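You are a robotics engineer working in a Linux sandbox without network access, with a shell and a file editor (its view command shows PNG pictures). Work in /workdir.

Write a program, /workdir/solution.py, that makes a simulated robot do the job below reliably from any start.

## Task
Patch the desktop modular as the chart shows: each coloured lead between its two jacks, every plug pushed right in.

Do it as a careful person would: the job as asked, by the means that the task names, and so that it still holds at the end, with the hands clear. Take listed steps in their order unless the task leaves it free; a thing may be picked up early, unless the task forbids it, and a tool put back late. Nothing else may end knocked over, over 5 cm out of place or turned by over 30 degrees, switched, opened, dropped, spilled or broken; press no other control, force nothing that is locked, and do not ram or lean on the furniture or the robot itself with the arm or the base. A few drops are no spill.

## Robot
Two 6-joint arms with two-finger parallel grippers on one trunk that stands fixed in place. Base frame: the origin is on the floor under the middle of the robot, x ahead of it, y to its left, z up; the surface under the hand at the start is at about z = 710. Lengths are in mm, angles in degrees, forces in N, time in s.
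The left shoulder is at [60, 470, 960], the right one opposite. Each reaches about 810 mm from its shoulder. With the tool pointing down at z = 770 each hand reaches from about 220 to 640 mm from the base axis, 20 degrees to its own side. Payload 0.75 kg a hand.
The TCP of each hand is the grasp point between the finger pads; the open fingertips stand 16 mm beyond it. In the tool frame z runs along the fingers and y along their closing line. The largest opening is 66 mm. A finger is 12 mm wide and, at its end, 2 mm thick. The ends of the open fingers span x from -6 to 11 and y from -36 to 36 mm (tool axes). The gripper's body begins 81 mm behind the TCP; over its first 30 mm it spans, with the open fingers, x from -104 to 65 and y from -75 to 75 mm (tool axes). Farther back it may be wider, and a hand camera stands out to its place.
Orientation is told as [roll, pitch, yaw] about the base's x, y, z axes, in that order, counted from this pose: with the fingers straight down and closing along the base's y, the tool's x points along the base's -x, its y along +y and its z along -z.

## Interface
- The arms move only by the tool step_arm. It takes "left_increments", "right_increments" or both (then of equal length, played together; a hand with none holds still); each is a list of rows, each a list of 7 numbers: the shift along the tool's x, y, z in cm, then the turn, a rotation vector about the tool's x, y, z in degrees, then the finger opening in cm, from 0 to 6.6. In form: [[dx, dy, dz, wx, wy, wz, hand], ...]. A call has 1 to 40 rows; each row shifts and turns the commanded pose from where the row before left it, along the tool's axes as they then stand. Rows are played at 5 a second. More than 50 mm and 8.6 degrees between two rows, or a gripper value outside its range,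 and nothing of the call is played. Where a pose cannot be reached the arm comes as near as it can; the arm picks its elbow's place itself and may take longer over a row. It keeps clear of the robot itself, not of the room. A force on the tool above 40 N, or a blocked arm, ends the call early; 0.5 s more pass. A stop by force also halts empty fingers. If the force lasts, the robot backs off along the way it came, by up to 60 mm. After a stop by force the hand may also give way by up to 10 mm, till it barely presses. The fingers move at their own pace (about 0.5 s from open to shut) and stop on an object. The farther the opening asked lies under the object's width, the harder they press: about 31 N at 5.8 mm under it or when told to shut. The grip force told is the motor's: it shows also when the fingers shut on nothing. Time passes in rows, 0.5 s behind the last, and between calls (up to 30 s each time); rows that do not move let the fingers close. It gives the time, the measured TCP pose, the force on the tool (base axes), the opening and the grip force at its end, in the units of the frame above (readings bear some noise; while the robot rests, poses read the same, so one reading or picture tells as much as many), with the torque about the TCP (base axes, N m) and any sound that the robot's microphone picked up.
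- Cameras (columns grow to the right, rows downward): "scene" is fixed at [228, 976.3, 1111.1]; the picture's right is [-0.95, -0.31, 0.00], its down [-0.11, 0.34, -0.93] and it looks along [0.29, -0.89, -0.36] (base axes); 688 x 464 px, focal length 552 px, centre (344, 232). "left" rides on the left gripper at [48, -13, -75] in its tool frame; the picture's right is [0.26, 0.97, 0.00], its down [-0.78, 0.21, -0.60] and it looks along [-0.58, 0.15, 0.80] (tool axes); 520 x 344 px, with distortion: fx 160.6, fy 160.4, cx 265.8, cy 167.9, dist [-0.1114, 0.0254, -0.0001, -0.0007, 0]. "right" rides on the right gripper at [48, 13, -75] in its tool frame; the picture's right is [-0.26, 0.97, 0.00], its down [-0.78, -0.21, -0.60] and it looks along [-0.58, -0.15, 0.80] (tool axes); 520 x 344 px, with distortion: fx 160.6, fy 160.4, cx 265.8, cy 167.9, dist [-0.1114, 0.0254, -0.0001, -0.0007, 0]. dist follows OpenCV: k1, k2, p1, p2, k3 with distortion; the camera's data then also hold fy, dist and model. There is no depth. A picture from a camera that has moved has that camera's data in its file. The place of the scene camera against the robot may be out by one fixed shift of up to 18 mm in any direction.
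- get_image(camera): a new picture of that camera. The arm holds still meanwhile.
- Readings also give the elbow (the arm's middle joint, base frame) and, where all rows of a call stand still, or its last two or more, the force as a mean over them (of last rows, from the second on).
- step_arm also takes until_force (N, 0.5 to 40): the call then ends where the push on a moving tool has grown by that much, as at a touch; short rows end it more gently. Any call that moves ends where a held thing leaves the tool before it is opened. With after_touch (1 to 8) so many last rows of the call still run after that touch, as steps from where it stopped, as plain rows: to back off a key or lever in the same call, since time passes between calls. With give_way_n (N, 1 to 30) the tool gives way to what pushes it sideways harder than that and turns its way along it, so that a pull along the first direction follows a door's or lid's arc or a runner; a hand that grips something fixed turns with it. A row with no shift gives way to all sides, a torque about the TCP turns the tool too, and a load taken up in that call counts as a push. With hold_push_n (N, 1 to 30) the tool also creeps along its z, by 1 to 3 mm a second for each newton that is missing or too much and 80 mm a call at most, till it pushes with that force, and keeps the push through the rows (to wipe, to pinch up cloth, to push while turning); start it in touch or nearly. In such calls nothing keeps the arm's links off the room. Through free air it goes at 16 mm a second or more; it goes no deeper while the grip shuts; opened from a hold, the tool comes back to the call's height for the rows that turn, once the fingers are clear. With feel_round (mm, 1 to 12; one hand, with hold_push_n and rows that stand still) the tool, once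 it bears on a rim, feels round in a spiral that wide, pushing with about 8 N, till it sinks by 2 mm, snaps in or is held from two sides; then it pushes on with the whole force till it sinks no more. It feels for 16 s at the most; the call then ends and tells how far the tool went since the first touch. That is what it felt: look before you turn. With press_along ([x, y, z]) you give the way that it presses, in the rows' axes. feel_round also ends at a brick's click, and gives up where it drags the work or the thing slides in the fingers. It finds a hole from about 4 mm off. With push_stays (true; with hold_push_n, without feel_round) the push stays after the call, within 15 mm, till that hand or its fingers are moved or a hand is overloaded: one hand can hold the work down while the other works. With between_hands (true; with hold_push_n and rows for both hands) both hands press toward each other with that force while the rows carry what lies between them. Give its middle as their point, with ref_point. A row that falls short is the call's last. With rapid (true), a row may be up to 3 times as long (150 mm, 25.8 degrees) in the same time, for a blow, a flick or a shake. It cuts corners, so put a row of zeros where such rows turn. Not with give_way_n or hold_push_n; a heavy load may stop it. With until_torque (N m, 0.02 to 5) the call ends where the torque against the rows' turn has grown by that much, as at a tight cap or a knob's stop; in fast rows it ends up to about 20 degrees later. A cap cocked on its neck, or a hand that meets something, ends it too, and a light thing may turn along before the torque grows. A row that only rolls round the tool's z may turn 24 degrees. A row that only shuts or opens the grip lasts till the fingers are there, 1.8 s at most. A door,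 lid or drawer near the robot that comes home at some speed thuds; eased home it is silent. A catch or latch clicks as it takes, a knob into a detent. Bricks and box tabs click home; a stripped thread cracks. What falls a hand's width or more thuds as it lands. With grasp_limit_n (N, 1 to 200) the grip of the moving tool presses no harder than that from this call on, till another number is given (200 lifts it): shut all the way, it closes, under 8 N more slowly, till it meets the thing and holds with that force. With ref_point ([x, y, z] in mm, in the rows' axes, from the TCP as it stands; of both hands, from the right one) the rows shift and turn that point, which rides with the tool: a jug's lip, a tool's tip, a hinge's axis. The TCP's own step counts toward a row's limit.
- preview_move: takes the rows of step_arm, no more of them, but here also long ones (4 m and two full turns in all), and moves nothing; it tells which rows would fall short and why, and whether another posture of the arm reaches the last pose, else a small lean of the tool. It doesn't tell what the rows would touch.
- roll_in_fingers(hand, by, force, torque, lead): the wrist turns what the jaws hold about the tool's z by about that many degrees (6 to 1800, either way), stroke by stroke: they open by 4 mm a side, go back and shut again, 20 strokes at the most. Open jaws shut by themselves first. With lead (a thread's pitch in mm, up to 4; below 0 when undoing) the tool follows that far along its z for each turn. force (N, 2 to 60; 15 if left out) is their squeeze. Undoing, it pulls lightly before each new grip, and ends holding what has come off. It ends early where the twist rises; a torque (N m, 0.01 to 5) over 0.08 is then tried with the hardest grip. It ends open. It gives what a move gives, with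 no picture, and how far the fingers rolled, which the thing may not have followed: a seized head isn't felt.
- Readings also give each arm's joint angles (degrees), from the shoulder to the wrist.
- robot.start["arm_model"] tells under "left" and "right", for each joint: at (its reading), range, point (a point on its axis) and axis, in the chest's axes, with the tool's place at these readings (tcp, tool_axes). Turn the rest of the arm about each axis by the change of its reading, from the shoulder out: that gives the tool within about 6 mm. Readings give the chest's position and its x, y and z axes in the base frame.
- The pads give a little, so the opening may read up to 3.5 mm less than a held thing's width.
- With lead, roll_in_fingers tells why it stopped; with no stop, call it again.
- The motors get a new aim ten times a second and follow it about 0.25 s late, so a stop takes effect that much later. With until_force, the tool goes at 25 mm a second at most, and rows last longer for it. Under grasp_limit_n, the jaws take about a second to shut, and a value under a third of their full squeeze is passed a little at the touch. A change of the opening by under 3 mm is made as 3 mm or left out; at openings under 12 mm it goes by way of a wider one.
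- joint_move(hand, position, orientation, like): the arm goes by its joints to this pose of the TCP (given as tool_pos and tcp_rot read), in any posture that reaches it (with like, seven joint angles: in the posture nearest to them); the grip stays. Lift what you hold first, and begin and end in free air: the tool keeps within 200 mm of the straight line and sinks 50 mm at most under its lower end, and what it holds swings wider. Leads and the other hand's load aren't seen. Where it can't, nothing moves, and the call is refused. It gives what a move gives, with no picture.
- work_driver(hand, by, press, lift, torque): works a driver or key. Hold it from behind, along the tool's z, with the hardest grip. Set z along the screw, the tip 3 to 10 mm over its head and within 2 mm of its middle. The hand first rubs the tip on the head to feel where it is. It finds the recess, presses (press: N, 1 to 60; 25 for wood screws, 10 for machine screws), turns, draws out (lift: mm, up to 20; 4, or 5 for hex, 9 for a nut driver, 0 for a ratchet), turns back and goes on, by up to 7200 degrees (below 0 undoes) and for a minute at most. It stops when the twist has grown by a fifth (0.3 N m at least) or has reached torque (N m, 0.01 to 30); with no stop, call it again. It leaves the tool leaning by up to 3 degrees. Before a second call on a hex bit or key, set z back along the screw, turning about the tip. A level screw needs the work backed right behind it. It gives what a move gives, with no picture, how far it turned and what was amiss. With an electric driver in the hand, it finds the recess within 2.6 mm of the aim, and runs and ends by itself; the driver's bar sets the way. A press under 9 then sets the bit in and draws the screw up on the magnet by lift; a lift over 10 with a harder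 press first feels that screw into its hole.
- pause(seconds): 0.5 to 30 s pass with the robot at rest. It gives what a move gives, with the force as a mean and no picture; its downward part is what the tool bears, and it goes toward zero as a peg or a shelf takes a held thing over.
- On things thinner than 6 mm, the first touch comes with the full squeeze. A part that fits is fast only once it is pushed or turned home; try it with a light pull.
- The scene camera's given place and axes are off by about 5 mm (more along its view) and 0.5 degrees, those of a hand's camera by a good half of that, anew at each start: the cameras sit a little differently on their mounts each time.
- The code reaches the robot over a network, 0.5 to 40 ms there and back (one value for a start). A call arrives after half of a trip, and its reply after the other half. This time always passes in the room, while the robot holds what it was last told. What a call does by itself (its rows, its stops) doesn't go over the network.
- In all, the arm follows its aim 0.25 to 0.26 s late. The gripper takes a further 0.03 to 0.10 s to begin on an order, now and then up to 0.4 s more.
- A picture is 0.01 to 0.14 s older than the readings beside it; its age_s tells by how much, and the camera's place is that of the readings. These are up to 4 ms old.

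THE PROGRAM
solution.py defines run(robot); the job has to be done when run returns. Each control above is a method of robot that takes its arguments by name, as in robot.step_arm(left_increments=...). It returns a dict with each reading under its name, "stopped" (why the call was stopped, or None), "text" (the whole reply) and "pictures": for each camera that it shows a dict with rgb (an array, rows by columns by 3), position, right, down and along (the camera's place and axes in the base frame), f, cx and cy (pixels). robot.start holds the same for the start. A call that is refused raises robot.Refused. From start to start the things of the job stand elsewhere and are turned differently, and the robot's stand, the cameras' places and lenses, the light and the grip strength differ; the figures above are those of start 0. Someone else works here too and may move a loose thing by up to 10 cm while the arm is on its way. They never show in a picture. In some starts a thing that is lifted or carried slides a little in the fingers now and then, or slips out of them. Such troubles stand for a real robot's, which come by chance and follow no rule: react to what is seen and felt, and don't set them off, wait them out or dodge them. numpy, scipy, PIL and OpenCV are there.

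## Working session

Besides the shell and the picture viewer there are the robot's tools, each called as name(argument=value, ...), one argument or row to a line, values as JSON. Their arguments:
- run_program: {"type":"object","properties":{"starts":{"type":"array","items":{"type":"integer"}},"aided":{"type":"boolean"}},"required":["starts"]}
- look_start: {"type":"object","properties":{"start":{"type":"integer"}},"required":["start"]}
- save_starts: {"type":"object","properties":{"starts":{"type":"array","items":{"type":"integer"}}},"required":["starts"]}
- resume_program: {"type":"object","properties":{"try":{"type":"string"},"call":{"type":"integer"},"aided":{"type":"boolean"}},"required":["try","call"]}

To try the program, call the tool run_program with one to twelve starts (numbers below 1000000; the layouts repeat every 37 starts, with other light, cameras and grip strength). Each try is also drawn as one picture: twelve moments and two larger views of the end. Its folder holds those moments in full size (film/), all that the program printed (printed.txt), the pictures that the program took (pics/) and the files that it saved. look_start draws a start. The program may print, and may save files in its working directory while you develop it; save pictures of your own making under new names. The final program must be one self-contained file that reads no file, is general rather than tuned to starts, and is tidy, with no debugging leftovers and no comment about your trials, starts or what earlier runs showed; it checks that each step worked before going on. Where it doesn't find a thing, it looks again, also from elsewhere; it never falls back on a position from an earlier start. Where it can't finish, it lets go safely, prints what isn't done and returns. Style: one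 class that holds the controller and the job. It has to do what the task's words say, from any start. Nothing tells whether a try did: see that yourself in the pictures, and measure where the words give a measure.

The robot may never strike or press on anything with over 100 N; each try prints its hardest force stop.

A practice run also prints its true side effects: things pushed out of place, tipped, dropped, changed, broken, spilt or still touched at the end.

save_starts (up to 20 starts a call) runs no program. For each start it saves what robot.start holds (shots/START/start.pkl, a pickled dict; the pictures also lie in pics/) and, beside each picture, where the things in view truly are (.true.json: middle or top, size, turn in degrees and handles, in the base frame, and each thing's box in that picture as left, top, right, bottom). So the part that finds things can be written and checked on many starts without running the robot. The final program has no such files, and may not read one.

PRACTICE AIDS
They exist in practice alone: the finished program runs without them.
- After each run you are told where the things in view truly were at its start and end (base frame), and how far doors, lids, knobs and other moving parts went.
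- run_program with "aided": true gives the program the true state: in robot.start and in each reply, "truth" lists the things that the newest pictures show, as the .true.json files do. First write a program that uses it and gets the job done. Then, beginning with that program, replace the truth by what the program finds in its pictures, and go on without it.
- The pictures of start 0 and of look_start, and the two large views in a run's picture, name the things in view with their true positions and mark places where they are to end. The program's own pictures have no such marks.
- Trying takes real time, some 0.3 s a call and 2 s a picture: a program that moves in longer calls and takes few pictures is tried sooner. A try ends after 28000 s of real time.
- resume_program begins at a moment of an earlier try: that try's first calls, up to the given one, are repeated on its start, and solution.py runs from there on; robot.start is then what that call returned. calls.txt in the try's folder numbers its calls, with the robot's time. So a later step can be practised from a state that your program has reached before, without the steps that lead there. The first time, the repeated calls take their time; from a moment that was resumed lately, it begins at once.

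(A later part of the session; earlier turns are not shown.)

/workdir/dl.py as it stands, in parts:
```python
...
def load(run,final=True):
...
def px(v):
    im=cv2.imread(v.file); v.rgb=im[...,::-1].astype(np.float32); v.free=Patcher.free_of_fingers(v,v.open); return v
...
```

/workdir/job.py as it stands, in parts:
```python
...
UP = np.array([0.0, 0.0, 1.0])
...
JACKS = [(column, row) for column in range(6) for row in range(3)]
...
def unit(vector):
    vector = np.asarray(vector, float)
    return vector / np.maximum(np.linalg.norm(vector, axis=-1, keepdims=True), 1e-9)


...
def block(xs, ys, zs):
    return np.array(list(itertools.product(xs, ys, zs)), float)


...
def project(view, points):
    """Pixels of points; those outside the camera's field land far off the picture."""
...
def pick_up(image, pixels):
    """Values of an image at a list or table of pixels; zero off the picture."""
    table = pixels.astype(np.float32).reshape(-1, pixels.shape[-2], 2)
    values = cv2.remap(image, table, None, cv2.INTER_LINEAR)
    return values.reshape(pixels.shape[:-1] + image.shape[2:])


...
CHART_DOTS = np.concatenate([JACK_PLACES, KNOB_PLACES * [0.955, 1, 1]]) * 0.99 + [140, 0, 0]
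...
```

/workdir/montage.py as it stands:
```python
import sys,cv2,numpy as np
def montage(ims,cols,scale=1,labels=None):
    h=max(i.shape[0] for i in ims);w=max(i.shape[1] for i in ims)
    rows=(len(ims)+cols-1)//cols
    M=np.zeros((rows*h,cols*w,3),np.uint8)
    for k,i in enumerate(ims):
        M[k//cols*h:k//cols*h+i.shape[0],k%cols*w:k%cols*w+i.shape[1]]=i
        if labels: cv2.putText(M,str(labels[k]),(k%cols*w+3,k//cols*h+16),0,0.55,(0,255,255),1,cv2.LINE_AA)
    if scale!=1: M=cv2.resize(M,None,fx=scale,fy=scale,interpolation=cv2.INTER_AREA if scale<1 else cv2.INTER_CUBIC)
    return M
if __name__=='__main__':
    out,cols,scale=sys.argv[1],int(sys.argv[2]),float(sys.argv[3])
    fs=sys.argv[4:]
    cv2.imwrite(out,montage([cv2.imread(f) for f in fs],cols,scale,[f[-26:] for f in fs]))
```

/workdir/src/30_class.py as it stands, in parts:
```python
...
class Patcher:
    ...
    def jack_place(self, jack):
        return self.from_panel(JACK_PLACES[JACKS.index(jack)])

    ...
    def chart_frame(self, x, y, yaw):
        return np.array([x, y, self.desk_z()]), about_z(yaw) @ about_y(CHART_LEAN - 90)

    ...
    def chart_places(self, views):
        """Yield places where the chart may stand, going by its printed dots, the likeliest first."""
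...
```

```bash
cd /workdir; cat > t_a.py <<'EOF'
from dl import *
b,V=load('028_start17')
W=[px(v) for v in V if v.tag=='read_chart']; print(len(W))
p=next(b.chart_places(W[:2]));views=W[:2]; origin,axes=b.chart_frame(*p)
spots = (CHART_DOTS[:len(JACKS), None] + block((-3, 0, 3), (-3, 0, 3), (0,))) @ axes.T + origin
print(np.array([pick_up(view.free, project(view, spots)).min(1) > 0.99 for view in views]).astype(int))
EOF
python3 t_a.py; for s in 39 40 42 60; do echo; echo "### $s"; python3 lg.py 032_start$s; done
```

```text
6
[[1 1 1 1 1 1 1 1 1 1 1 1 1 1 1 1 1 1]
 [1 1 1 1 1 1 1 1 1 1 1 1 1 1 1 1 1 1]]

### 39
P[398,-62,743,3] 
65 pur: R45 [589,-317 y2] m1.2>51HOIST C46,2 C44,1 hoist[562,-380] T-3 s9:2 s13:4 W0.4/22.0 =51 
101 pur: R33 [544,-312 y-14] m0.8>42 FORCE width18.8 take_looseFAIL 
118 pur: R36 51 m1.6>51HOIST M14@0.9/14 pull-0:-1 forget (5, 1) -> None C33,-1 hoist[562,-380] T0,0,0,0,0,-1 s7:4 s6~11 enterFAIL C24,-1 inspect_hold T0,-4 s8:1 s14:3 W0.2/22.0 =51 
193 pur: R36 51 m1.3>51HOIST M16@0.8/16 pull-0:-9 forget (5, 1) -> None C37,-1 hoist[562,-380] T-3 s9:1 s14:3 W1.6/10.0 =51 
232 pur: R45 [623,-430 y-39] m1.4>42 C46,-0 T-1,-2,-2,-2,-2,-2,-2,-3 enterFAIL C28,-1 inspect_hold T-3 s9:3 s12:8 push16~22 W0.4/22.0 =42 
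323 pur: R36 51 m1.3>51 M16@0.8/15 push30:12SNAP 
340 pur: R36 42 m1.3>42 M18@0.8/16 push30:9SNAP 
365 gre: R45 [473,-399 y15] m1.4>52HOIST C45,2 heard thud C46,2 hoist[502,-385] T-2 s9:3 s14:3 W0.7/20.8 =52 
412 gre: R45 [492,-372 y-18] m1.4>40 C46,1 T-4 s7:1 s12:3 W1.9/8.6 =40 
445 gre: R36 52 m1.6>02 M12@0.7/13 pull2:-1 forget (5, 2) -> None T-3 s7:1 s14:3 push29:12SNAP =02 
488 gre: R54 40 m1.4>40 M15@0.8/14 width14.6 push30:5SNAP 
509 ora: L45 [612,331 y23] m1.4>00HOIST C44,-2 C46,-0 hoist[490,296] T-3 s10:1 s13:4 W0.9/22.0 =00 
554 ora: L33 [447,273 y52] m0.9>32 C37,1 T-3 s4:1 T-7 s8:1 s13~9 W0.9/22.0 =32 
594 ora: R36 00 m0.8>50 M15@0.7/14 pull1:-1 forget (0, 0) -> None T-4 s9:1 s13:1 push30:7SNAP =50 
638 ora: R36 32 m1.6>32 M14@0.9/13 push31:11SNAP 
661 red: OOR R45 [600,-352 y3] m1.2>52HOIST C46,2 C46,2 hoist[502,-385] T-2 s9:2 s13:2 W0.9/18.7 =52 
713 red: R36 52 m1.5>52HOIST M14@0.9 pull2~-7 forget (5, 2) -> None C30,0 hoist[502,-385] T-3 s10:1 s17~7 W0.2/22.0 =52 
761 red: R36 52 m1.5>52HOIST M18@0.9/18 pull1:-1 forget (5, 2) -> None C36,0 hoist[502,-385] T-1,-3 s8:6 s13~10 W0.4/22.0 =52 
813 red: R33 [479,-345 y-43] m0.8>12 C34,1 T-1,-3 s8:3 s14~8 W0.0/22.0 =12 
858 red: R54 52 m1.4>30 M13@0.8/14 pull3:-1 forget (5, 2) -> None T-4 s8:1 s19~9 push31:12SNAP =30 
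896 red: L36 12 m1.6>12 M15@0.9 OOR push24~13 W0.8/20.5 
923 red: L36 12 m1.6>12 M24@0.9 OOR push31~16SNAP 
942 blu: L45 [553,449 y5] m1.3>00HOIST C45,2 C46,2 hoist[490,296] T-0,-3 s9:2 s14:3 W0.6/18.3 =00 
992 blu: L33 [445,268 y50] m0.9>31 C38,1 T-3 s10:1 s13:7 W1.0/22.0 =31 
1032 blu: L54 00 m1.5>22 M15@0.8/14 pull-2:-5 forget (0, 0) -> None T-1,-4 s9:1 s18~7 push30:10SNAP =22 
1077 blu: R54 31 m0.7>31 refind[416,-50,745,4]T M15@0.5/10 strain14 strain13 width13.2 push23:21 W0.7/22.0 
1112 blu: R54 31 m0.7>31 M22@0.4/19 push34:10SNAP 
1136 yel: L45 [663,195 y-4] m1.2>01HOIST C45,1 C45,2 hoist[490,296] T-3 s3:1 T-5 s9:3 s17~8 W0.9/22.0 =01 
1190 yel: L36 01 m1.4>01HOIST M19@0.9/18 pull-3:-4 forget (0, 1) -> None C38,-1 hoist[490,296] T-4 s9:1 s17:7 W0.4/19.3 =01 
1238 yel: L33 [556,303 y46] m1.2>10 C33,-2 T-6 s11:1 s17:4 push30:10SNAP =10 
1279 yel: L36 01 m1.2>01 M18@0.7/17 push30:11SNAP M31@0.8/29 M28@0.4/29 M32@0.8 M30@0.8/30 M23@0.7/30 M32@0.8/29 M28@0.8 M30@0.3/29 M28@0.8/29 M32@0.9/30 M30@0.5/30 M31@0.6/30 M26@0.7/29 M29@0.8/30 M28@0.4/29 M28@0.5/30 M32@0.8/29 M30@0.9/29 M34@0.8/30 inspect 
TRUE OK 10 believed 12

### 40
OOR 
61 yel: L45 [560,268 y-4] m1.3>01HOIST C46,-0 C46,1 hoist[500,336] T-3 s10:1 s14:3 W0.9/22.0 =01 
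94 yel: L45 [469,320 y35] m1.4>10 C50,4 T-1,-1,-3 s8:1 s15:4 push30:9SNAP =10 
148 yel: L36 01 m1.6>01 M16@0.8/15 push31:10SNAP 
168 pur: R45 [563,-281 y-7] m1.4>51HOIST C46,2 C46,1 hoist[665,-349] T-3 s9:1 s13:7 W0.8/22.0 =51 
214 pur: R40 [623,-356 y-44] m1.2>42 C45,-2 T-2 s7:3 s14:2 push30:8SNAP =42 
258 pur: R36 51 m1.5>51 M15@0.8/15 push31:6SNAP 
278 ora: L45 [608,315 y0] m1.2>02HOIST C46,1 C46,2 hoist[500,336] T-3 s9:2 s16:6 W0.6/22.0 =02 
325 ora: L33 [446,317 y60] m0.9>32 C34,0 T-0,0,-1 s8:3 s13:2 W0.3/22.0 =32 
372 ora: R36 02 m0.8>50 M17@0.9/17 FORCE pull5~-24 take_standingFAIL 
394 ora: R36 02 m0.5>50 M11@0.3/8t6 pull-6~-8 forget (0, 2) -> None T-5 s8:1 s14:2 push34:15SNAP =50 
431 ora: R36 32 m1.6>32 M13@1.0/13 push29:6SNAP 
449 gre: R45 [561,-359 y-4] m1.3>52HOIST C47,1 C46,1 hoist[505,-345] T-2 s8:2 s12:2 W1.3/22.0 =52 
494 gre: R45 [459,-313 y-57 r10] m1.0>40 C49,1 T-2 s10:1 s12:1 W0.9/22.0 =40 
531 gre: R36 52 m1.6>22 M11@0.8/11 pull-0:-1 forget (5, 2) -> None T-5 s9:1 s14:7 W0.9/22.0 =22 
560 gre: L36 22 m1.6>02 M16@0.8/16 pull-3:-7 forget (2, 2) -> None T-5 s8:1 s12:4 push30:22SNAP =02 
606 gre: R54 40 m1.2>40 M11@0.7/11 FORCE push11:1 W1.9/22.0 
629 gre: R54 40 m1.0>40 strain12 strain17 guideFAIL(-9,6,-4) gripFAIL 
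635 gre: R54 40 m0.9>40 M16@0.9/17 push28:9SNAP 
657 blu: L40 [591,481 y-2] m1.0>00HOIST C41,1 OOR C41,2 hoist[500,336] T-2 s9:1 s14:2 W1.9/20.9 =00 
708 blu: L36 00 m1.4>00HOIST M14@0.3/16 pull0:-3 forget (0, 0) -> None C37,1 hoist[500,336] T-2 s9:1 s14:4 W2.0/14.6 =00 
754 blu: L40 [581,294 y16] m1.3>31 C40,1 T-5 s8:1 s15:3 W0.5/22.0 =31 
793 blu: L36 00 m1.2>22 M16@0.3/17 pull-2:-3 forget (0, 0) -> None T1,-2 s8:1 s13:2 push26~22 W-0.1/22.0 =22 
838 blu: R54 31 m0.8>31 M14@0.3/17 push29~15SNAP 
863 blu: L36 22 m1.6>22 M27@0.8/26 push29~26 W0.4/22.0 
888 blu: R36 22 m1.5>22 M27@0.9/26 FORCE pull15:-23 take_standingFAIL 
914 blu: L54 22 m1.4>22 M16@0.8/15 push31~30 W0.2/22.0 
948 blu: L54 22 m1.4>22 M28@0.8/27 push32~9SNAP 
964 red: R45 [554,-447 y-16] m1.4>52HOIST C46,2 C43,1 hoist[505,-345] T-4 s8:1 s16:5 W1.1/20.2 =52 
1012 red: R33 [449,-329 y-64] m1.0>12 C36,-0 T-0,-0,-1,-0,-2 s9:3 s12:5 W0.1/22.0 =12 
1066 red: R54 52 m1.4>30 M18@0.9 pull2:-1 forget (5, 2) -> None T-0,-5 s9:1 s18~8 push30~17SNAP =30 
1106 red: L36 12 m1.6>12 M14@0.8 push28~21 W-0.0/22.0 
1134 red: L36 12 m1.6>12 M26@0.9 push31~14SNAP M31@0.7/30 M27@0.8/29 M30@0.9 M30@0.8/30 M25@0.8/30 M30@0.9/29 M29@0.8 M30@0.9/30 M31@0.5/29 M30@0.7/30 M28@0.8/29 M30@0.9/29 M30@0.8/29 M30@0.9/30 M26@0.8/29 M28@0.2/29 M30@0.7/29 inspect 
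TRUE OK 10 believed 12

### 42
P[480,-56,746,1] 
56 yel: L45 [650,227 y-1] m1.2>01HOIST C45,-0 C45,1 hoist[493,288] T-3 s10:2 s15:6 W0.7/22.0 =01 
91 yel: L40 [503,270 y38] m1.3>10 C43,-1 T-3 s4:1 T-6 s9:1 s16~8 push18~22 W0.9/22.0 =10 
143 yel: L36 01 m1.6>01 M17@0.8/16 push30:19SNAP 
164 yel: L36 10 m1.2>10 M19@0.8/18 push32:16SNAP 
185 pur: R45 [608,-330 y-11] m1.3>51HOIST C46,1 C45,1 hoist[514,-392] T-4 s8:1 s12:1 W1.5/22.0 =51 
230 pur: R33 [510,-376 y-48] m0.9>42 C34,0 T-2 s9:1 s12:1 push30:15SNAP =42 
272 pur: R36 51 m1.5>51 M10@0.7/11 push28:17SNAP 
293 gre: R40 [738,-330 y8] m0.7>52HOIST C41,-0 C41,0 hoist[514,-392] T-2 s9:4 s12:6 W1.3/22.0 =52 
337 gre: OOR R45 [576,-414 y-35] m1.4>40 C46,1 T-4 s10:3 s15:6 W0.6/14.9 =40 
374 gre: R36 52 m1.6>02 M12@0.8/12 pull3:-1 forget (5, 2) -> None T-6 s10:1 s14:2 push31~13SNAP =02 
411 gre: R54 40 m1.4>40 M17@0.5/15 strain15 strain23 guideFAIL(10,-13,-0) gripFAIL 
425 gre: R54 40 m1.3>40 M16@0.5/15 push29:17 W0.3/22.0 
449 gre: R54 40 m1.1>40 M32@0.6/28 strain13 guideFAIL(6,-2,2) STOP:and): the held thing left the tool; the commanded pose  gripFAIL 
460 gre: R54 40 m1.1>40 M30@0.6/28 push30~10SNAP 
475 ora: L45 [650,271 y2] m1.2>00HOIST C45,2 C45,2 hoist[493,288] T-4 s8:1 s15:4 W0.7/22.0 =00 
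525 ora: L36 00 m1.2>00HOIST M18@0.7/16 pull-2:-4 forget (0, 0) -> None C35,-3 hoist[493,288] T0,0,-4 s8:1 s17:6 W0.2/16.6 =00 
577 ora: L40 [593,307 y47] m1.3>32 C39,-3 T-3 s9:3 s15~8 W0.5/22.0 =32 
614 ora: L36 00 m1.2>22 M22@0.6/17 pull4:-5 forget (0, 0) -> None T-5 s8:1 s12:5 W0.8/22.0 =22 
648 ora: R36 22 m1.6>50 M17@0.1 width0.0 gripFAIL take_standingFAIL 
663 ora: R36 22 m1.4>50 M20@0.1 width0.0 forget (2, 2) -> None gripFAIL take_standingFAIL 
673 ora: R36 32 m1.6>50HOIST M16@0.8/17 width14.1 gripFAIL take_standingFAIL 
698 ora: R36 32 m1.6>50HOIST M19@0.8/18 FORCE width16.3 gripFAIL take_standingFAIL 
725 ora: R36 32 m1.3>50HOIST M18@0.8/18 pull-3:-5 forget (3, 2) -> None C34,-0 hoist[514,-392] T-4 s8:1 s16:2 W0.8/17.1 =50 
782 ora: R33 [539,-285 y126 r-10] m0.5>32 C2,2(p0.9 m0.9 e0.5) C27,-1 inspect_hold T-3 s8:1 s14:6 push30:12SNAP =32 
846 ora: R36 50 m1.2>50 M19@0.9/17 push31:11SNAP 
867 red: R45 [709,-507 y9] m1.0>52HOIST C47,2 C47,1 hoist[514,-392] T-3 s8:4 s13:4 W1.0/22.0 =52 
915 red: R45 [504,-359 y-29] m1.4>30 take_looseFAIL 
923 red: R40 [524,-369 y-33] m1.3>30 C42,2 T-5 s10:1 s13:1 W2.4/22.0 =30 
959 red: R36 52 m1.5>12 M13@0.9 pull-5~-9 forget (5, 2) -> None T0,2,2,2,2,1,0 s1:1 T2 enterFAIL C31,2 inspect_hold T-2 s9:3 s17~8 push30:11SNAP =12 
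1050 red: R54 30 m1.1>30 M16@0.9 push31:12SNAP 
1070 blu: L45 [537,388 y-20] m1.3>00HOIST C45,2 C45,1 hoist[493,288] T-3 s7:1 s14:6 W1.1/22.0 =00 
1119 blu: L54 00 m0.9>00HOIST refind[483,-53,744,2]T M18@0.9/16 pull-2:-9 forget (0, 0) -> None C52,-2 hoist[493,288] T-3 s9:1 s14:5 W0.4/22.0 =00 
1177 blu: L33 [579,282 y50] m0.8>22 C31,-1 T-4 s9:1 s12:1 W1.4/22.0 =22 
1212 blu: L54 00 m0.9>21 M16@0.8/16 pull-3~-8 forget (0, 0) -> None T-2 s3:4 T-2,-2,-3,-3,-3,-3,-3 enterFAIL C41,-2 inspect_hold hoverFAIL enterFAIL C42,-1 inspect_hold T-4 s8:1 s13:5 W0.9/17.4 =00 
1291 blu: L54 00 m0.9>20 M12@0.4/14 pull-7~-9 forget (0, 0) -> None strain12 T1,1,1,1,1,1,1 strain12 T0 enterFAIL C48,0 inspect_hold T1,1 strain12 strain12 T-0 s10:5 s16~9 W0.9/22.0 =20 
1380 blu: R54 20 m1.1>31 M19@0.9/17 strain17 guideFAIL(6,-10,-4) gripFAIL take_standingFAIL 
1393 blu: R54 20 m0.8>31 M19@0.8/17 FORCE pull-8~-24 take_standingFAIL 
1417 blu: R54 20 m0.7>31 M10@0.1 width0.0 gripFAIL take_standingFAIL 
1429 blu: R54 20 m0.6>31 M29@0.0 width0.0 forget (2, 0) -> None gripFAIL take_standingFAIL 
1443 blu: R36 22 m1.4>52HOIST M12@0.8/12 pull-2:-5 forget (2, 2) -> None C30,0 hoist[514,-392] T-4 s7:1 s13:3 W1.1/22.0 =52 
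1494 blu: R45 [568,-370 y28] m1.3>22 C45,1 T-2 s10:2 s13:2 W0.4/22.0 =22 
1533 blu: R54 52 m1.4>31 OOR M12@0.7/13 pull-2:-2 forget (5, 2) -> None T-2 s9:1 s17~10 push27:18 W0.2/22.0 =31 
1577 blu: L36 22 m1.3>22 M12@0.9/12 push29:16SNAP 
1601 blu: R54 31 m0.8>31 M27@0.3/26 strain13 strain13 push29~7SNAP M32@0.7/29 M24@0.1/29 M32@0.8 M30@0.7/29 M23@0.7/30 M31@0.9/29 M29@0.5 M31@0.9/30 M30@0.3/29 M30@0.9/30 M31@0.6/30 M31@0.9/30 M35@0.3/29 M30@0.9/30 M29@0.8 M26@0.6/29 M28@0.1/29 M23@0.1/29 M35@0.0/29 M30@0.7/29 M24@0.3/29 M24@0.2/29 inspect 
TRUE OK 10 believed 12

### 60
P[372,-79,741,-1] 
53 pur: R25 [646,-268 y-5] m0.7>51HOIST C26,1 OOR C25,0 hoist[440,-405] T-3 s10:1 s13:6 W1.2/22.0 =51 
90 pur: R45 [469,-372 y-3] m1.4>42 C51,-2 C52,-1 inspect_hold T-4 s4:5 T-4,-4,-5,-5,-5,-5,-5 enterFAIL C41,-3 inspect_hold T-2 s2:1 T-2,-2,-2,-2,-3,-3,-3 enterFAIL C34,-4 inspect_hold T-1,-4 s9:5 s13~10 W0.5/19.8 =52 
218 pur: R54 52 m1.6>42 M14@0.9/14 pull4:-1 forget (5, 2) -> None T0 clear_mouth T-2 s9:1 s18~9 push30:11SNAP =42 
260 pur: R36 51 m1.6>51 M16@0.8/15 push31:16SNAP 
279 yel: L45 [515,231 y7] m1.4>01HOIST C46,1 C46,1 hoist[487,276] T-2 s9:2 s16~8 W0.9/22.0 =01 
323 yel: L33 [437,225 y31] m1.2>10 C35,1 T-1,0,0,-2 s9:2 s14~10 push20~22 W0.6/22.0 =10 
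384 yel: L36 01 m1.6>01 M18@0.9/17 push31:20SNAP 
402 yel: R36 10 m1.5>10 M20@0.9/19 push31:19SNAP 
424 gre: R45 [527,-394 y-11] m1.4>50HOIST C46,2 C46,3 hoist[500,-404] T-3 s9:3 s13:4 W0.7/12.6 =50 
468 gre: R33 [454,-361 y-40] m0.9>40 C33,1 T-2 s9:3 s13:4 W1.4/7.1 =40 
504 gre: R54 50 m1.3>02 M9@0.4/9 pull3:-1 forget (5, 0) -> None T-5 s9:1 s13:1 push35:10SNAP =02 
539 gre: R54 40 m1.4>40 M16@0.6/12 push34:18SNAP 
564 red: R45 [660,-406 y24] m1.2>50HOIST C46,1 C46,2 hoist[500,-404] T-2 s2:5 T-5 s11:1 s13:1 W1.7/8.3 =50 
617 red: R36 50 m1.2>50HOIST M11@0.8 pull1:-3 forget (5, 0) -> None C37,2 hoist[500,-404] T-2 s9:4 s12:4 W1.2/21.0 =50 
660 red: R33 [527,-335 y-16] m0.8>30 C33,1 T-2 s9:2 s15:4 W1.7/14.4 =30 
697 red: R54 50 m1.2>12 M11@0.9 pull3:-1 forget (5, 0) -> None T-3 s9:2 s16:7 push26:17 W0.1/22.0 =12 
737 red: R54 30 m1.5>30 M15@0.8 width13.0 push30:10SNAP 
757 red: L54 12 m1.6>12 M26@0.8 push29~25 W0.7/20.1 
784 red: L54 12 m1.5>12 M25@0.8 pull18~-30 take_standingFAIL 
801 red: R54 12 m1.5>12 M21@0.8 push30~27 W0.1/22.0 
827 red: R46 12 m1.3>12 M26@0.8 push31:29 W0.0/22.0 
850 red: R36 12 m1.3>12 M28@0.8 width13.5 gripFAIL take_standingFAIL 
862 red: R36 12 m1.3>12 strain13 M27@0.8 push31~12SNAP 
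879 ora: L45 [615,287 y-11] m1.1>00HOIST C46,1 C47,3 hoist[487,276] T-5 s8:1 s13:4 W1.2/22.0 =00 
924 ora: R54 00 m0.4>50HOIST M16@0.6/15 pull1:-4 forget (0, 0) -> None C54,-1 hoist[500,-404] T-2 s7:4 s16~9 W0.5/10.1 =50 
975 ora: R33 [515,-376 y-53] m0.6>32 C38,2 T-3 s8:1 s13:1 push31:13SNAP =32 
1019 ora: R54 50 m1.1>50 M17@0.9/16 push31:9SNAP 
1036 blu: L45 [533,394 y-15] m1.3>00HOIST C46,1 C46,1 hoist[507,276] T-1,-4 s9:2 s16~9 W1.1/20.6 =00 
1084 blu: L40 [618,94 y-44] m0.9>31 C40,0(p0.8 m0.5 e0.6) C42,2 inspect_hold T-2 s7:1 s17~8 W0.3/22.0 =31 
1125 blu: L46 00 m1.2>22 strain15 strain61 SNAG[394,-65,866] FORCE SNAG[395,-64,863] strain57 SNAG[395,-64,864] FORCE SNAG[400,-63,860] FORCE SNAG[399,-62,858] FORCE SNAG[401,-64,857] travelFAIL M11@0.0 width0.0 gripFAIL take_standingFAIL 
1160 blu: L46 00 m1.2>22 M19@-0.0 width0.0 forget (0, 0) -> None gripFAIL take_standingFAIL 
1170 blu: R54 31 m0.9>52HOIST M18@0.3/17 width13.2 gripFAIL take_standingFAIL 
1190 blu: L36 31 m0.7>00HOIST M17@0.2/17 width14.3 gripFAIL take_standingFAIL 
1209 blu: L36 31 m0.3>00HOIST M11@0.2/17 width13.2 FORCE pull6~-25 take_standingFAIL 
1233 blu: L45 [560,67,723 y2] m-0.1>22 C43,0 T-3 s9:1 s15:6 OOR push26~19 W0.6/22.0 =22 
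1284 blu: R54 31 m0.8>31 M7@0.3/9 push25:17 W0.3/22.0 
1310 blu: R54 22 m1.6>22 M27@0.9/27 push30~13SNAP 
1326 blu: R54 31 m0.7>31 M20@0.5/20 strain12 strain15 strain15 width13.0 push37:12 W0.9/21.8 
1352 blu: R54 31 m0.4>31 M26@0.2/27 pull21:-24 take_standingFAIL 
1373 blu: R54 31 m0.4>31 OOR M26@0.8/25 strain13 guideFAIL(4,-5,-1) gripFAIL 
1386 blu: R54 31 m0.3>31 M22@0.7/25 strain16 width13.0 push28~19SNAP M30@0.7/30 M25@0.4/30 M28@0.7 M34@0.6/30 M23@0.6/30 M32@0.8/30 M23@0.4 M30@0.8/30 M26@0.4/30 M30@0.8/30 M35@0.8/30 M31@0.8/30 M26@0.6/30 M30@0.9/30 M28@0.7 M23@0.6/30 M31@0.4/30 M32@0.7/30 M30@0.5/30 M26@0.7/30 M24@0.6/30 M28@0.6/30 push30~22 inspect 
TRUE OK 10 believed 12
```

```bash
cd /workdir; for s in 37 44 50 53; do echo; echo "### $s"; python3 lg.py 032_start$s | sed -E 's/ forget \([0-9], [0-9]\) -> None//; s/ s[0-9]+[:~][0-9]+ s([0-9]+[:~][0-9]+)/ s\1/g; s/ W[-0-9.]+\/[0-9.]+( |$)/ /g'; done
```

```text
### 37
P[400,63,744,-2] 
65 pur: R45 [565,-188 y12] m1.2>51HOIST C49,-0(p1.0 m0.4 e0.8) C48,0 inspect_hold C46,1 hoist[496,-288] T-4 s15:3 =51 
101 pur: R40 [493,-299 y-44] m1.3>42 C43,-0 T-3 s14:3 push30:16SNAP =42 
147 pur: R36 51 m1.5>51 M15@0.9/15 push30:8SNAP 
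164 yel: L33 [595,270 y23] m0.8>01HOIST C34,0 C34,1 hoist[509,392] T-1,-4 s15~8 =01 
243 yel: OOR L33 [485,387 y52] m0.9>10 C40,-4 C40,-5 inspect_hold T-2 s16~7 push30~20SNAP =10 
291 yel: L36 01 m1.6>01 M18@0.9/17 push32:10SNAP 
309 ora: L45 [672,364 y20] m1.4>00HOIST C47,1 C47,-0 hoist[509,392] T-4 s13:6 =00 
353 ora: L36 00 m1.4>00HOIST M16@0.9/15 pull-3~-13 C35,-2 hoist[509,392] T-3 s14:6 =00 
398 ora: L54 00 m1.2>00HOIST M16@1.0/15 pull-0~-12 C50,-2 hoist[509,392] T-2 s16:6 =00 
447 ora: L54 00 m1.2>00HOIST M18@0.9/16 pull-1~-14 C48,-2 hoist[509,392] T-3 s13:5 =00 
489 ora: L54 00 m1.1>00HOIST M17@0.9/15 pull-1:-6 C54,-2 hoist[509,392] T-2 s16:5 =00 
535 ora: L33 [500,392 y50] m0.9>21 C32,-0 T-2 s13~7 =21 
573 ora: L46 00 m1.0>32 M18@1.0/17 pull0:-6 T-3 s13:4 =32 
607 ora: R36 21 m1.0>50 M16@0.3/15 pull-21~-15 C34,0 inspect_hold T-0,-3 s14:3 push29:12SNAP =50 
662 ora: L54 32 m1.5>32 M12@0.8/11 push32:16SNAP 
689 blu: L45 [608,509 y-24] m1.4>00HOIST C45,0 C45,1 hoist[509,392] T-1,-5 s15:4 =00 
741 blu: L45 [644,320 y1] m1.1>31 C47,0 T-2 s16~8 =31 
782 blu: L46 00 m1.0>22 strain17 SNAG[393,58,867] M19@0.9/18 pull3:-3 T-3 s13:1 push29~22 =22 
830 blu: L54 31 m1.3>31 M18@1.0/17 push32:19SNAP 
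851 blu: L54 22 m1.5>22 M26@0.9/25 push30~25 
873 blu: L36 22 m1.5>22 M26@0.8/26 pull-8:-13 inspect_hold T-0 clear_mouth T-0,-0,-0,-1,-1,-1,-1,-1 enterFAIL inspect_hold T-0 clear_mouth T-0,-0,-0,-0,-0,-0,-0,-1 enterFAIL inspect_hold T-0 clear_mouth T-1,-0,-1,-1,-1,-1,-1,-1 enterFAIL inspect_hold T-0,-0,-1,-1,-1,-1,-1,-1 enterFAIL inspect_hold LAY[399,90,798] 
1070 blu: R40 [390,85,751 y41 r-10] m0.1>22 strain12 strain14 strain15 strain17 guideFAIL(-3,-3,-12) take_looseFAIL 
1087 blu: R45 [388,86,751 y42 r-10] m-0.3>22 strain17 guideFAIL(7,-5,-8) take_looseFAIL 
1105 blu: R40 [389,85,751 y41 r-10] m-1.0>22 strain17 guideFAIL(8,-4,-5) take_looseFAIL 
1123 blu: R45 [389,85,751 y41 r-10] m-1.4>22 strain17 guideFAIL(7,-4,-8) take_looseFAIL 
1141 blu: L33 [366,70,751 y-157] m0.3>22 C67,0(p1.0 m0.8 e0.6) C58,-2(p1.0 m0.4 e0.9) inspect_hold T-4 clear_mouth T-5 s13:1 push33~12ASTRAY =22 
1208 blu: R46 22 m1.4>22 M29@0.3 width0.0 gripFAIL 
1226 red: R45 [602,-387 y-23] m1.4>52HOIST C47,0 C46,0 hoist[496,-288] T-2 s12:4 =52 
1270 red: R33 [419,-290 y-73] m0.5>30 FORCE guideFAIL(2,-24,-21) take_looseFAIL 
1282 red: L46 52 m1.5>00HOIST M16@0.8 pull1:-4 C44,-1 hoist[509,392] T-2 s15~9 =00 
1336 red: L33 [582,358 y42] m0.9>12 C33,-1 T-4 s16~7 =12 
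1374 red: L54 00 m1.1>30 M18@0.7 pull2:-1 C55,-2 inspect_hold refind[392,57,744,-3]T T-2,1,1,1,-2 s15:5 push30:13SNAP =30 
1454 red: L54 12 m1.5>12 M17@0.9 push30:7SNAP 
1472 gre: R45 [563,-256 y0] m1.3>52HOIST C47,0 C48,0 hoist[496,-288] T-3 s13:1 =52 
1538 gre: R33 [446,-255 y-40] m0.9>20 C33,-0 T0,1,1,1,2,2,1,1 enterFAIL C35,-0 inspect_hold T-4 s18:6 =20 
1622 gre: L54 20 m1.5>40 M18@0.8/18 pull-4~-12 C50,-2 inspect_hold T-7 s6:-1 s15:3 =40 
1666 gre: L46 52 m1.5>02 M16@0.0 width0.0 gripFAIL take_standingFAIL 
1684 gre: L54 52 m1.4>02 M21@0.0 strain13 width0.0 gripFAIL take_standingFAIL 
1701 gre: L54 40 m0.6>02HOIST M20@0.9/19 strain15 pull-4:-7 C54,-1 hoist[509,392] T-1,-3 s15:4 =02 
1772 gre: OOR 
BAD blue (2, 0) [427.0, 73.0, 751.0] 90 
BAD green (0, 2) [360.0, 215.0, 767.0] 1 
BAD green (0, 1) [396.0, 377.0, 717.0] 90 
TRUE OK 7 believed 9

### 44
P[484,66,743,-2] 
63 pur: R45 [567,-229 y6] m1.2>51HOIST C46,0 C45,-0 hoist[501,-295] T-2 s12:4 =51 
98 pur: R33 [495,-300 y-51] m1.2>42 C41,-1 C41,-0 inspect_hold T-2 s4:4 T-5 s12:5 push30:16SNAP =42 
148 pur: R36 51 m1.5>51 M12@0.7/12 push30:10SNAP 
166 yel: L45 [544,331 y-22] m1.3>01HOIST C46,-1 C46,-0 hoist[512,386] T-1,-2 s1:1 T-0,-3 s16:6 =01 
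223 yel: L45 [532,323 y3] m1.4>10 C45,0 T-3 s14:1 push31:8SNAP =10 
261 yel: L36 01 m1.6>01 M18@0.9/17 push31:9SNAP 
280 gre: R45 [603,-285 y3] m1.2>52HOIST C47,0 C46,-0 hoist[501,-295] T-2 s12:2 =52 
324 gre: R33 [474,-273 y-50] m0.9>40 C35,1 T-4 s18~8 =40 
361 gre: L36 52 m1.3>02 M12@0.7/12 pull-1:-7 T-2,-4 s14:7 push30:13SNAP =02 
406 gre: R54 40 m1.4>40 M19@0.9/17 push35:13SNAP 
430 ora: L33 [632,401 y59] m0.9>00HOIST C34,-1 C35,-0 hoist[512,386] T-4 s12:4 =00 
473 ora: L40 [477,352 y48] m1.3>32 C45,-1 T-6 s13:1 =32 
508 ora: L36 00 m1.4>52 M15@0.7/12 pull-2:-7 T-3 s12:3 =52 
543 ora: R36 52 m1.6>50 M10@0.8/9 pull-0:-1 T-2 s17~9 push31~20SNAP =50 
583 ora: L36 32 m1.6>32 M11@0.9/11 push30:11SNAP 
609 red: R45 [626,-395 y-46] m1.4>52HOIST take_looseFAIL 
625 red: R40 [635,-370 y-21] m1.3>52HOIST C42,1 C41,1 hoist[501,-295] T-3 s12:1 =52 
662 red: R33 [472,-270 y-45] m1.2>12 C34,1 T-1 guideFAIL(-1,-4,-8) enterFAIL C34,1 inspect_hold T-2 s16~7 =12 
726 red: L36 52 m1.2>30 M13@0.8 pull-1:-7 T-3 s12:1 push32:21SNAP =30 
773 red: L36 12 m1.6>12 M15@0.8 width14.4 push26~22 
798 red: L36 12 m1.6>12 M27@0.7 FORCE width14.1 push30~26 
822 red: L36 12 m1.5>12 M26@0.9/26 width13.7 gripFAIL take_standingFAIL 
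836 red: L54 12 m1.3>12 M27@0.8/25 push29:22 
857 red: L36 12 m1.2>12 M28@0.8 width14.1 push30~28 
880 red: L36 12 m1.2>12 M27@0.7 width14.1 gripFAIL take_standingFAIL 
890 red: L36 12 m1.1>12 M25@0.8/26 FORCE push29:28 
915 red: L36 12 m1.0>12 M27@0.8 FORCE push34:28 
942 blu: L45 [627,482 y13] m1.1>00HOIST C47,0 C48,1 hoist[512,386] T-2 s2:1 T-2,-1,-3,-1,-1,-1,-1 enterFAIL C47,1 inspect_hold T-2 s17~8 =00 
1031 blu: L36 00 m0.9>00HOIST M18@0.7/17 pull-8:-6 C38,1 hoist[512,386] T-4 s13:3 =00 
1081 blu: L36 00 m0.8>00HOIST M11@0.5/12 pull2:-2 C38,-0 hoist[512,386] T-3 s12:3 =00 
1124 blu: L33 [541,324 y19] m1.1>22 C40,0 C40,0 inspect_hold T-3 s13:2 =22 
1161 blu: L54 00 m0.7>31 M13@0.9/11 pull1:-2 T-3 s12:1 push27:17 =31 
1204 blu: L36 22 m1.6>22 M13@0.9/13 push30:10SNAP 
1225 blu: R54 31 m0.6>31 M26@0.8/26 strain14 guideFAIL(4,-4,-0) gripFAIL 
1240 blu: L54 31 m0.6>31 M27@0.6/26 guideFAIL(0,-9,2) STOP:nd): the held thing left the tool; the commanded pose i gripFAIL 
1256 blu: L46 31 m0.5>31 M26@0.5/26 guideFAIL(11,-0,0) gripFAIL 
1267 blu: L46 31 m0.5>31 M23@0.1/26 STOP:nd): the held thing left the tool; the commanded pose i guideFAIL(11,-3,1) gripFAIL 
1277 blu: R54 31 m0.2>31 M27@0.7/26 push31~9SNAP 
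1299 red: L36 12 m0.8>12 M26@0.8 width14.1 pull19:-25 take_standingFAIL 
1320 red: L36 12 m0.8>12 M20@0.7 width14.1 FORCE push30:29 
1346 red: L54 12 m0.7>12 strain12 refind[467,48,745,-4]T strain17 guideFAIL(2,11,-10) gripFAIL 
1359 red: L54 12 m0.7>12 refind[467,48,745,-4]T M26@0.9 push29~28 
1389 red: L54 12 m0.6>12 M27@0.7 strain14 strain15 strain15 guideFAIL(4,5,-1) gripFAIL take_standingFAIL 
1400 red: L36 12 m0.6>12 M26@0.8 push29~29 
1424 red: L36 12 m0.4>12 M25@0.8 push27~27 
1445 red: L36 12 m0.4>12 M27@0.7 width13.3 FORCE pull17~-14 take_standingFAIL 
1460 red: L54 12 m0.3>12 M23@0.8 strain14 strain16 guideFAIL(-6,-3,-3) gripFAIL 
1470 red: L54 12 m0.3>12 M21@0.9 FORCE push30:28 
1494 red: L54 12 m0.2>12 M28@0.8 strain12 strain13 strain22 guideFAIL(-10,-14,-5) gripFAIL 
1506 red: L36 12 m0.2>12 M27@0.7 width14.1 push35:23 
1532 red: L54 12 m0.1>12 M26@0.9 strain14 strain28 guideFAIL(8,17,-8) gripFAIL take_standingFAIL 
1545 red: L36 12 m-0.0>12 M28@0.9 width14.4 FORCE push30~30 
1572 red: 
TRUE OK 10 believed 11

### 50
P[361,-1,743,1] 
56 pur: R45 [508,-225 y23] m1.2>51HOIST C40,2(p0.9 m0.5 e0.7) C41,2 inspect_hold C44,3 hoist[491,-326] T-2 s13:1 =51 
93 pur: R33 [423,-337 y-51] m1.0>42 C33,0 T-2 s13:3 push20~20 =42 
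140 pur: R36 51 m1.5>51 M13@0.6/12 push31:16SNAP 
157 pur: R54 42 m1.6>42 M20@0.9/19 push31:13SNAP 
174 yel: L40 [582,288 y12] m1.3>01HOIST C39,-0 C40,1 hoist[423,352] T-2 s14~8 =01 
220 yel: L45 [410,347 y37] m1.4>10 C50,2 T-3 s14:1 push30:10SNAP =10 
262 yel: L36 01 m1.5>01 M16@0.8/15 push31:14SNAP 
280 ora: L45 [521,332 y2] m1.4>00HOIST C45,2 C47,4 hoist[503,355] T-4 s15:5 =00 
324 ora: R36 00 m-0.5>50HOIST M18@0.9/16 strain13 strain26 guideFAIL(-13,3,-10) gripFAIL take_standingFAIL 
341 ora: R36 00 m-0.9>50HOIST refind[377,10,745,2]T M19@0.8/16 strain21 guideFAIL(-3,-2,-9) gripFAIL take_standingFAIL 
372 ora: L15 [431,312 y64] m0.2>02 C20,0 T-2 s3:1 T-2,-1,-2,-1,-4 s10~10 =02 
434 ora: L46 00 m1.4>32 M18@1.0/16 pull-4:-5 T-5 s13:2 =32 
465 ora: R36 02 m1.0>50 M13@0.7/12 pull2:-5 T-3 s16:6 push30:11SNAP =50 
512 ora: R54 32 m1.6>32 M12@0.8/11 push32:18SNAP 
533 gre: R45 [632,-343 y-14] m1.3>52HOIST FORCE width15.6 take_looseFAIL 
552 gre: R40 [642,-303 y-9] m1.2>52HOIST C41,2 C40,2 hoist[491,-326] T-3 s12:1 =52 
593 gre: R33 [430,-319 y-48] m0.9>40 C34,0 T-1,-4 s12:10 =40 
639 gre: R36 52 m1.5>02 M9@0.7/12 pull-0:-1 T-6 s13:5 OOR push20~15 =02 
679 gre: R54 40 m1.2>40 M12@0.6/11 push27:17 
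706 gre: L54 02 m1.6>02 M21@0.8/20 push31:17SNAP 
730 gre: R54 40 m1.1>40 M22@0.7/25 push28~21SNAP 
759 blu: L45 [473,483 y16] m1.4>00HOIST C45,1 C47,2 hoist[503,355] T-1,0,-0,-0,-1 s12:3 =00 
816 blu: L36 00 m1.2>00HOIST M14@0.8/13 pull4:-5 C37,-1 hoist[503,355] T-4 s16:4 =00 
859 blu: L33 [521,295 y37] m0.8>31 strain18 guideFAIL(-4,25,-18) take_looseFAIL 
870 blu: L25 [521,295 y37] m0.4>20 C26,0 T-4 s11~12 =20 
907 blu: R54 20 m1.4>31 M12@0.8/9 pull-0:-5 T-2 s3:1 T-1,-2,-2,-5 s14:5 =31 
963 blu: L46 00 m1.2>22 M17@0.8/17 pull-3:-5 C37,-2 inspect_hold T-3 s16~8 push28:8SNAP =22 
1011 blu: L54 31 m1.3>31 M15@0.8/15 push31:12SNAP 
1030 red: R45 [428,-431 y0] m1.4>52HOIST C46,2 C46,2 hoist[491,-326] T-4 s12:1 =52 
1077 red: R33 [439,-297 y-36] m0.9>30 C33,0 T-2,-1,-3 s1:1 T-1,-1,-1,-2,-2 enterFAIL C33,1 inspect_hold T-1,-3 s2:1 T-2,-1,-2,-1,-3 s2:1 T-3 s11~11 =30 
1197 red: R46 52 m1.4>12 M17@0.0 width0.0 gripFAIL take_standingFAIL 
1211 red: R46 52 m1.4>12 M24@0.2 width3.1 gripFAIL take_standingFAIL 
1224 red: R46 52 m1.4>12 M34@0.1 width3.1 gripFAIL take_standingFAIL 
1237 red: R46 52 m1.4>12 M24@0.2 width3.1 gripFAIL take_standingFAIL 
1247 red: R46 52 m1.4>12 M23@0.4 width3.1 gripFAIL take_standingFAIL 
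1257 red: R54 52 m1.2>12 M24@0.0 strain12 strain14 strain15 guideFAIL(-5,3,-1) gripFAIL take_standingFAIL 
1267 red: R54 52 m1.1>12 refind[377,10,745,2]T M34@0.1 width3.6 gripFAIL take_standingFAIL 
1286 red: R46 52 m1.0>12 M26@0.3 width2.9 gripFAIL take_standingFAIL 
1297 red: R46 52 m1.0>12 M26@0.5 width2.6 gripFAIL take_standingFAIL 
1307 red: R46 52 m1.0>12 M23@0.3 width0.0 gripFAIL take_standingFAIL 
1320 red: L54 30 m1.1>00HOIST refind[377,10,745,2]T M14@0.8 pull1:-5 C51,-4 hoist[503,355] T-1,0,0,-2 s14~8 =00 
1386 red: L40 [434,387 y131] m1.3>30 C40,-0 T-3 s4:1 T-6 s17~9 =30 
1432 red: L46 00 m1.0>12 M15@0.9 pull4~-9 T-1,-2 s7~10 enterFAIL C44,-2 inspect_hold T0,1,1,1,0,1,0,0 enterFAIL inspect_hold T0,-0,-0,-0,-0,-2 s7~11 enterFAIL inspect_hold T-0,-0,-0,-0,-0,-1,-1,-1 enterFAIL inspect_hold LAY[418,166,794] 
1580 red: L54 30 m1.1>00HOIST M20@0.5 pull-4:-13 C53,-2 hoist[503,355] T0 clear_mouth T0,0,0,0,0,0,-0,0 enterFAIL C48,-2 inspect_hold T-0 clear_mouth T-2,-2,-0,-2,-1,-3 s16~12 =00 
1710 red: L54 00 m0.1>00HOIST M17@0.2 pull-1:-9 C52,2 hoist[503,355] T-0 clear_mouth T-1,-1,-0,-2 s13:3 =00 
1786 red: 
TRUE OK 10 believed 10

### 53
P[403,2,744,-2] 
56 pur: R45 [565,-273 y-6] m1.4>51HOIST C46,2 heard thud C45,2 hoist[472,-340] T-2 s16~8 =51 
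90 pur: R40 [487,-241 y-6 r10] m0.7>42 C42,1(p0.8 m0.5 e0.9) C43,1 inspect_hold T-2,-3 s13:4 push27~21 =42 
146 pur: R36 51 m1.5>51 M17@0.7/16 push32:8SNAP 
164 pur: R54 42 m1.5>42 M26@0.8/26 push29~26 
187 pur: R36 42 m1.5>42 M27@0.8/26 pull0:-10 C30,-1 inspect_hold T0 clear_mouth T-1,-2 s12:6 push27:23 =42 
251 pur: R54 42 m1.5>42 M26@0.7/26 width13.0 push30:27 
279 pur: L36 42 m1.5>42 M27@0.8/26 OOR push29~23 
306 pur: L36 42 m1.5>42 M26@0.7/26 pull18:-23 take_standingFAIL 
325 pur: L36 42 m1.4>42 M20@0.7/19 push31:10SNAP 
340 yel: L45 [584,275 y-10] m1.2>01HOIST C46,2 C46,3 hoist[437,342] T-4 s13:1 =01 
385 yel: L40 [411,303 y46] m1.3>10 C41,1 T-2 s16:7 push30:19SNAP =10 
428 yel: L36 01 m1.6>01 M13@0.8/12 push31:11SNAP 
446 gre: R33 [444,-285 y-51] m1.4>50HOIST C38,1 C38,2 hoist[472,-340] T-2,-6 s15:5 =50 
501 gre: R45 [396,-291 y-53 r10] m0.9>40 take_looseFAIL 
519 gre: R45 [393,-293 y-49] m0.8>40 C42,-1 T-0,0,-0,-6 s13:1 =40 
568 gre: R36 50 m1.2>02 M17@0.8/17 pull3:-9 T-2 s2:5 T-2,-2,-10 s3:-1 T-10 s5:-5 s14:1 push30~10SNAP =02 
636 gre: R54 40 m1.4>40 M17@0.8/15 push30:10SNAP 
657 ora: L45 [524,327 y-8] m1.3>00HOIST C46,5 C46,5 hoist[497,340] T-3 s14:2 =00 
704 ora: L33 [472,332 y58] m0.8>21 C40,0 C40,0 inspect_hold T-2 s13:5 =21 
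744 ora: L46 00 m1.4>32 M16@0.8/13 pull2:-1 T-5 s13:1 =32 
774 ora: R36 21 m1.3>50 M12@0.8/12 pull3:-3 strain18 SNAG[398,31,860] travelFAIL travelFAIL hoverFAIL enterFAIL travelFAIL travelFAIL travelFAIL travelFAIL travelFAIL travelFAIL inspect_hold T-5 s15:3 =21 
811 ora: R46 21 m1.1>50 M20@0.8/17 pull-0:-4 T-6 s7~11 enterFAIL strain42 SNAG[439,-158,853] travelFAIL travelFAIL travelFAIL travelFAIL travelFAIL travelFAIL inspect_hold travelFAIL travelFAIL hoverFAIL enterFAIL travelFAIL travelFAIL travelFAIL travelFAIL travelFAIL travelFAIL inspect_hold travelFAIL travelFAIL hoverFAIL enterFAIL travelFAIL travelFAIL travelFAIL travelFAIL travelFAIL travelFAIL inspect_hold travelFAIL travelFAIL hoverFAIL enterFAIL travelFAIL travelFAIL travelFAIL travelFAIL travelFAIL travelFAIL inspect_hold travelFAIL travelFAIL travelFAIL travelFAIL travelFAIL travelFAIL travelFAIL LAY[435,-155,795] 
854 ora: R36 32 m1.5>50HOIST M9@0.8/10 width13.0 gripFAIL take_standingFAIL 
874 ora: strain15 strain56 SNAG[440,-150,890] R36 32 m1.5>50HOIST M10@0.8/10 pull0~-7 C36,-2 hoist[472,-340] T1 clear_mouth T-4 s9:10 =50 
939 ora: heard thud R45 [566,-346 y30] m1.2>32 C18,-1(p0.5 m1.0 e0.8) inspect_hold hoverFAIL enterFAIL inspect_hold hoverFAIL enterFAIL inspect_hold T-2 s14:6 =52 
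981 ora: R54 52 m1.6>32 OOR M19@0.9/19 pull-0:-10 C54,-2 inspect_hold T1 clear_mouth T-3 s14:6 push28:6SNAP =32 
1039 ora: R36 50 m0.7>50 M3@0.0 width0.0 gripFAIL 
1051 ora: R54 50 m0.5>50 M16@0.0 width0.0 gripFAIL 
1061 ora: R36 32 m0.9>50HOIST OOR M30@0.7/29 pull21:-30 take_standingFAIL 
1128 red: R33 [421,-258,734 y-110] m1.3>52HOIST C52,2 C45,0 inspect_hold C43,0 hoist[492,-340] T-3 s17~8 =52 
1178 red: R33 [431,-331 y-51] m0.9>12 C33,-0 T-2 s13:2 =12 
1217 red: R54 52 m1.6>30 M19@0.9 pull-3:-7 C50,-2 inspect_hold T-0,-4 s11:9 push18:21 =30 
1280 red: L54 12 m1.6>12 M15@0.8 push32:13SNAP 
1304 red: L54 30 m1.1>30 M22@0.9 push33~18SNAP 
1322 blu: L45 [628,413 y44] m1.4>00HOIST C42,0 C44,0 hoist[497,340] T-1,-1,-1,-1,-2 s18~8 =00 
1389 blu: L36 00 m1.2>00HOIST M17@0.7/18 pull4:-4 C34,0 hoist[497,340] T-3 s16~9 =00 
1432 blu: L25 [529,310 y50] m0.8>21 C30,-1 T-4 s13:4 =21 
1472 blu: L46 00 m1.2>22 OOR M16@0.8/17 pull3:-2 T-5 s16:2 =22 
1505 blu: L46 21 m1.2>31 M14@0.8/13 pull-2:-6 T-4 s13:7 push32:10SNAP =31 
1543 blu: L54 22 m1.5>22 M16@0.9/17 push30~10SNAP 
1560 ora: R36 32 m0.8>50HOIST M21@0.9/19 width13.4 gripFAIL take_standingFAIL 
1583 ora: R36 32 m0.6>50HOIST M20@0.9/19 heard pop pull-0:-3 FORCE SNAG[354,-28,865] travelFAIL hoist[441,-153] SNAG T-0 clear_mouth T-1,-1,-1,-1,-1,-1,-1,-1 enterFAIL travelFAIL travelFAIL travelFAIL travelFAIL travelFAIL travelFAIL inspect_hold T-0 clear_mouth T-0,-0,-1,-0,-1,-5 s14:6 =32 
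1754 ora: R45 [337,99,742 y82 r-27] m-1.1>50 take_looseFAIL 
1789 ora: R36 32 m0.2>50HOIST M15@0.7/14 pull-1:-6 FORCE SNAG[356,-24,863] travelFAIL hoist[338,100] SNAG T-1 clear_mouth T-4 s14:3 =32 
1846 ora: 
BAD orange (4, 2) [276.0, -84.0, 717.0] 90 
BAD orange (3, 2) [364.0, -28.0, 770.0] 1 
TRUE OK 8 believed 10
```

```bash
cd /workdir; cat > t_st.py <<'EOF'
import sys
from dl import *
ims=[];lab=[]
for a in sys.argv[1:]:
    run,n,j=a.split(':'); run=run if 'start' in run else LAST.split('_')[0]+'_start'+run
    if run!=globals().get('LAST'): b,V=load(run); LAST=run
    v=min((v for v in V if v.n>=int(n) and v.tag in('grip_standing','spy','end','inspect','push_again')),key=lambda v:v.n); px(v)
    P=b.jack_place((int(j[0]),int(j[1])))+[0,0,18]
    z=unit(P-v.position); x=unit(np.cross(z,UP)); y=np.cross(z,x); s=np.linspace(-62,62,300)
    g=P+s[None,:,None]*x+s[:,None,None]*y
    im=pick_up(v.rgb,project(v,g))[...,::-1]; ims.append((255*(np.clip(im,0,255)/255)**0.65).astype(np.uint8).copy()); lab.append(f'{run[9:]}:{v.n} {j} {v.tag[:4]}')
cv2.imwrite('v.png',montage(ims,4,1,lab))
EOF
python3 t_st.py 032_start40:863:22 40:948:22 40:1134:12 032_start60:757:12 60:827:12 032_start37:851:22 032_start44:798:12 44:836:12 44:1359:12 032_start53:164:42 53:251:42 53:279:42
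```

```text
(no output)
```

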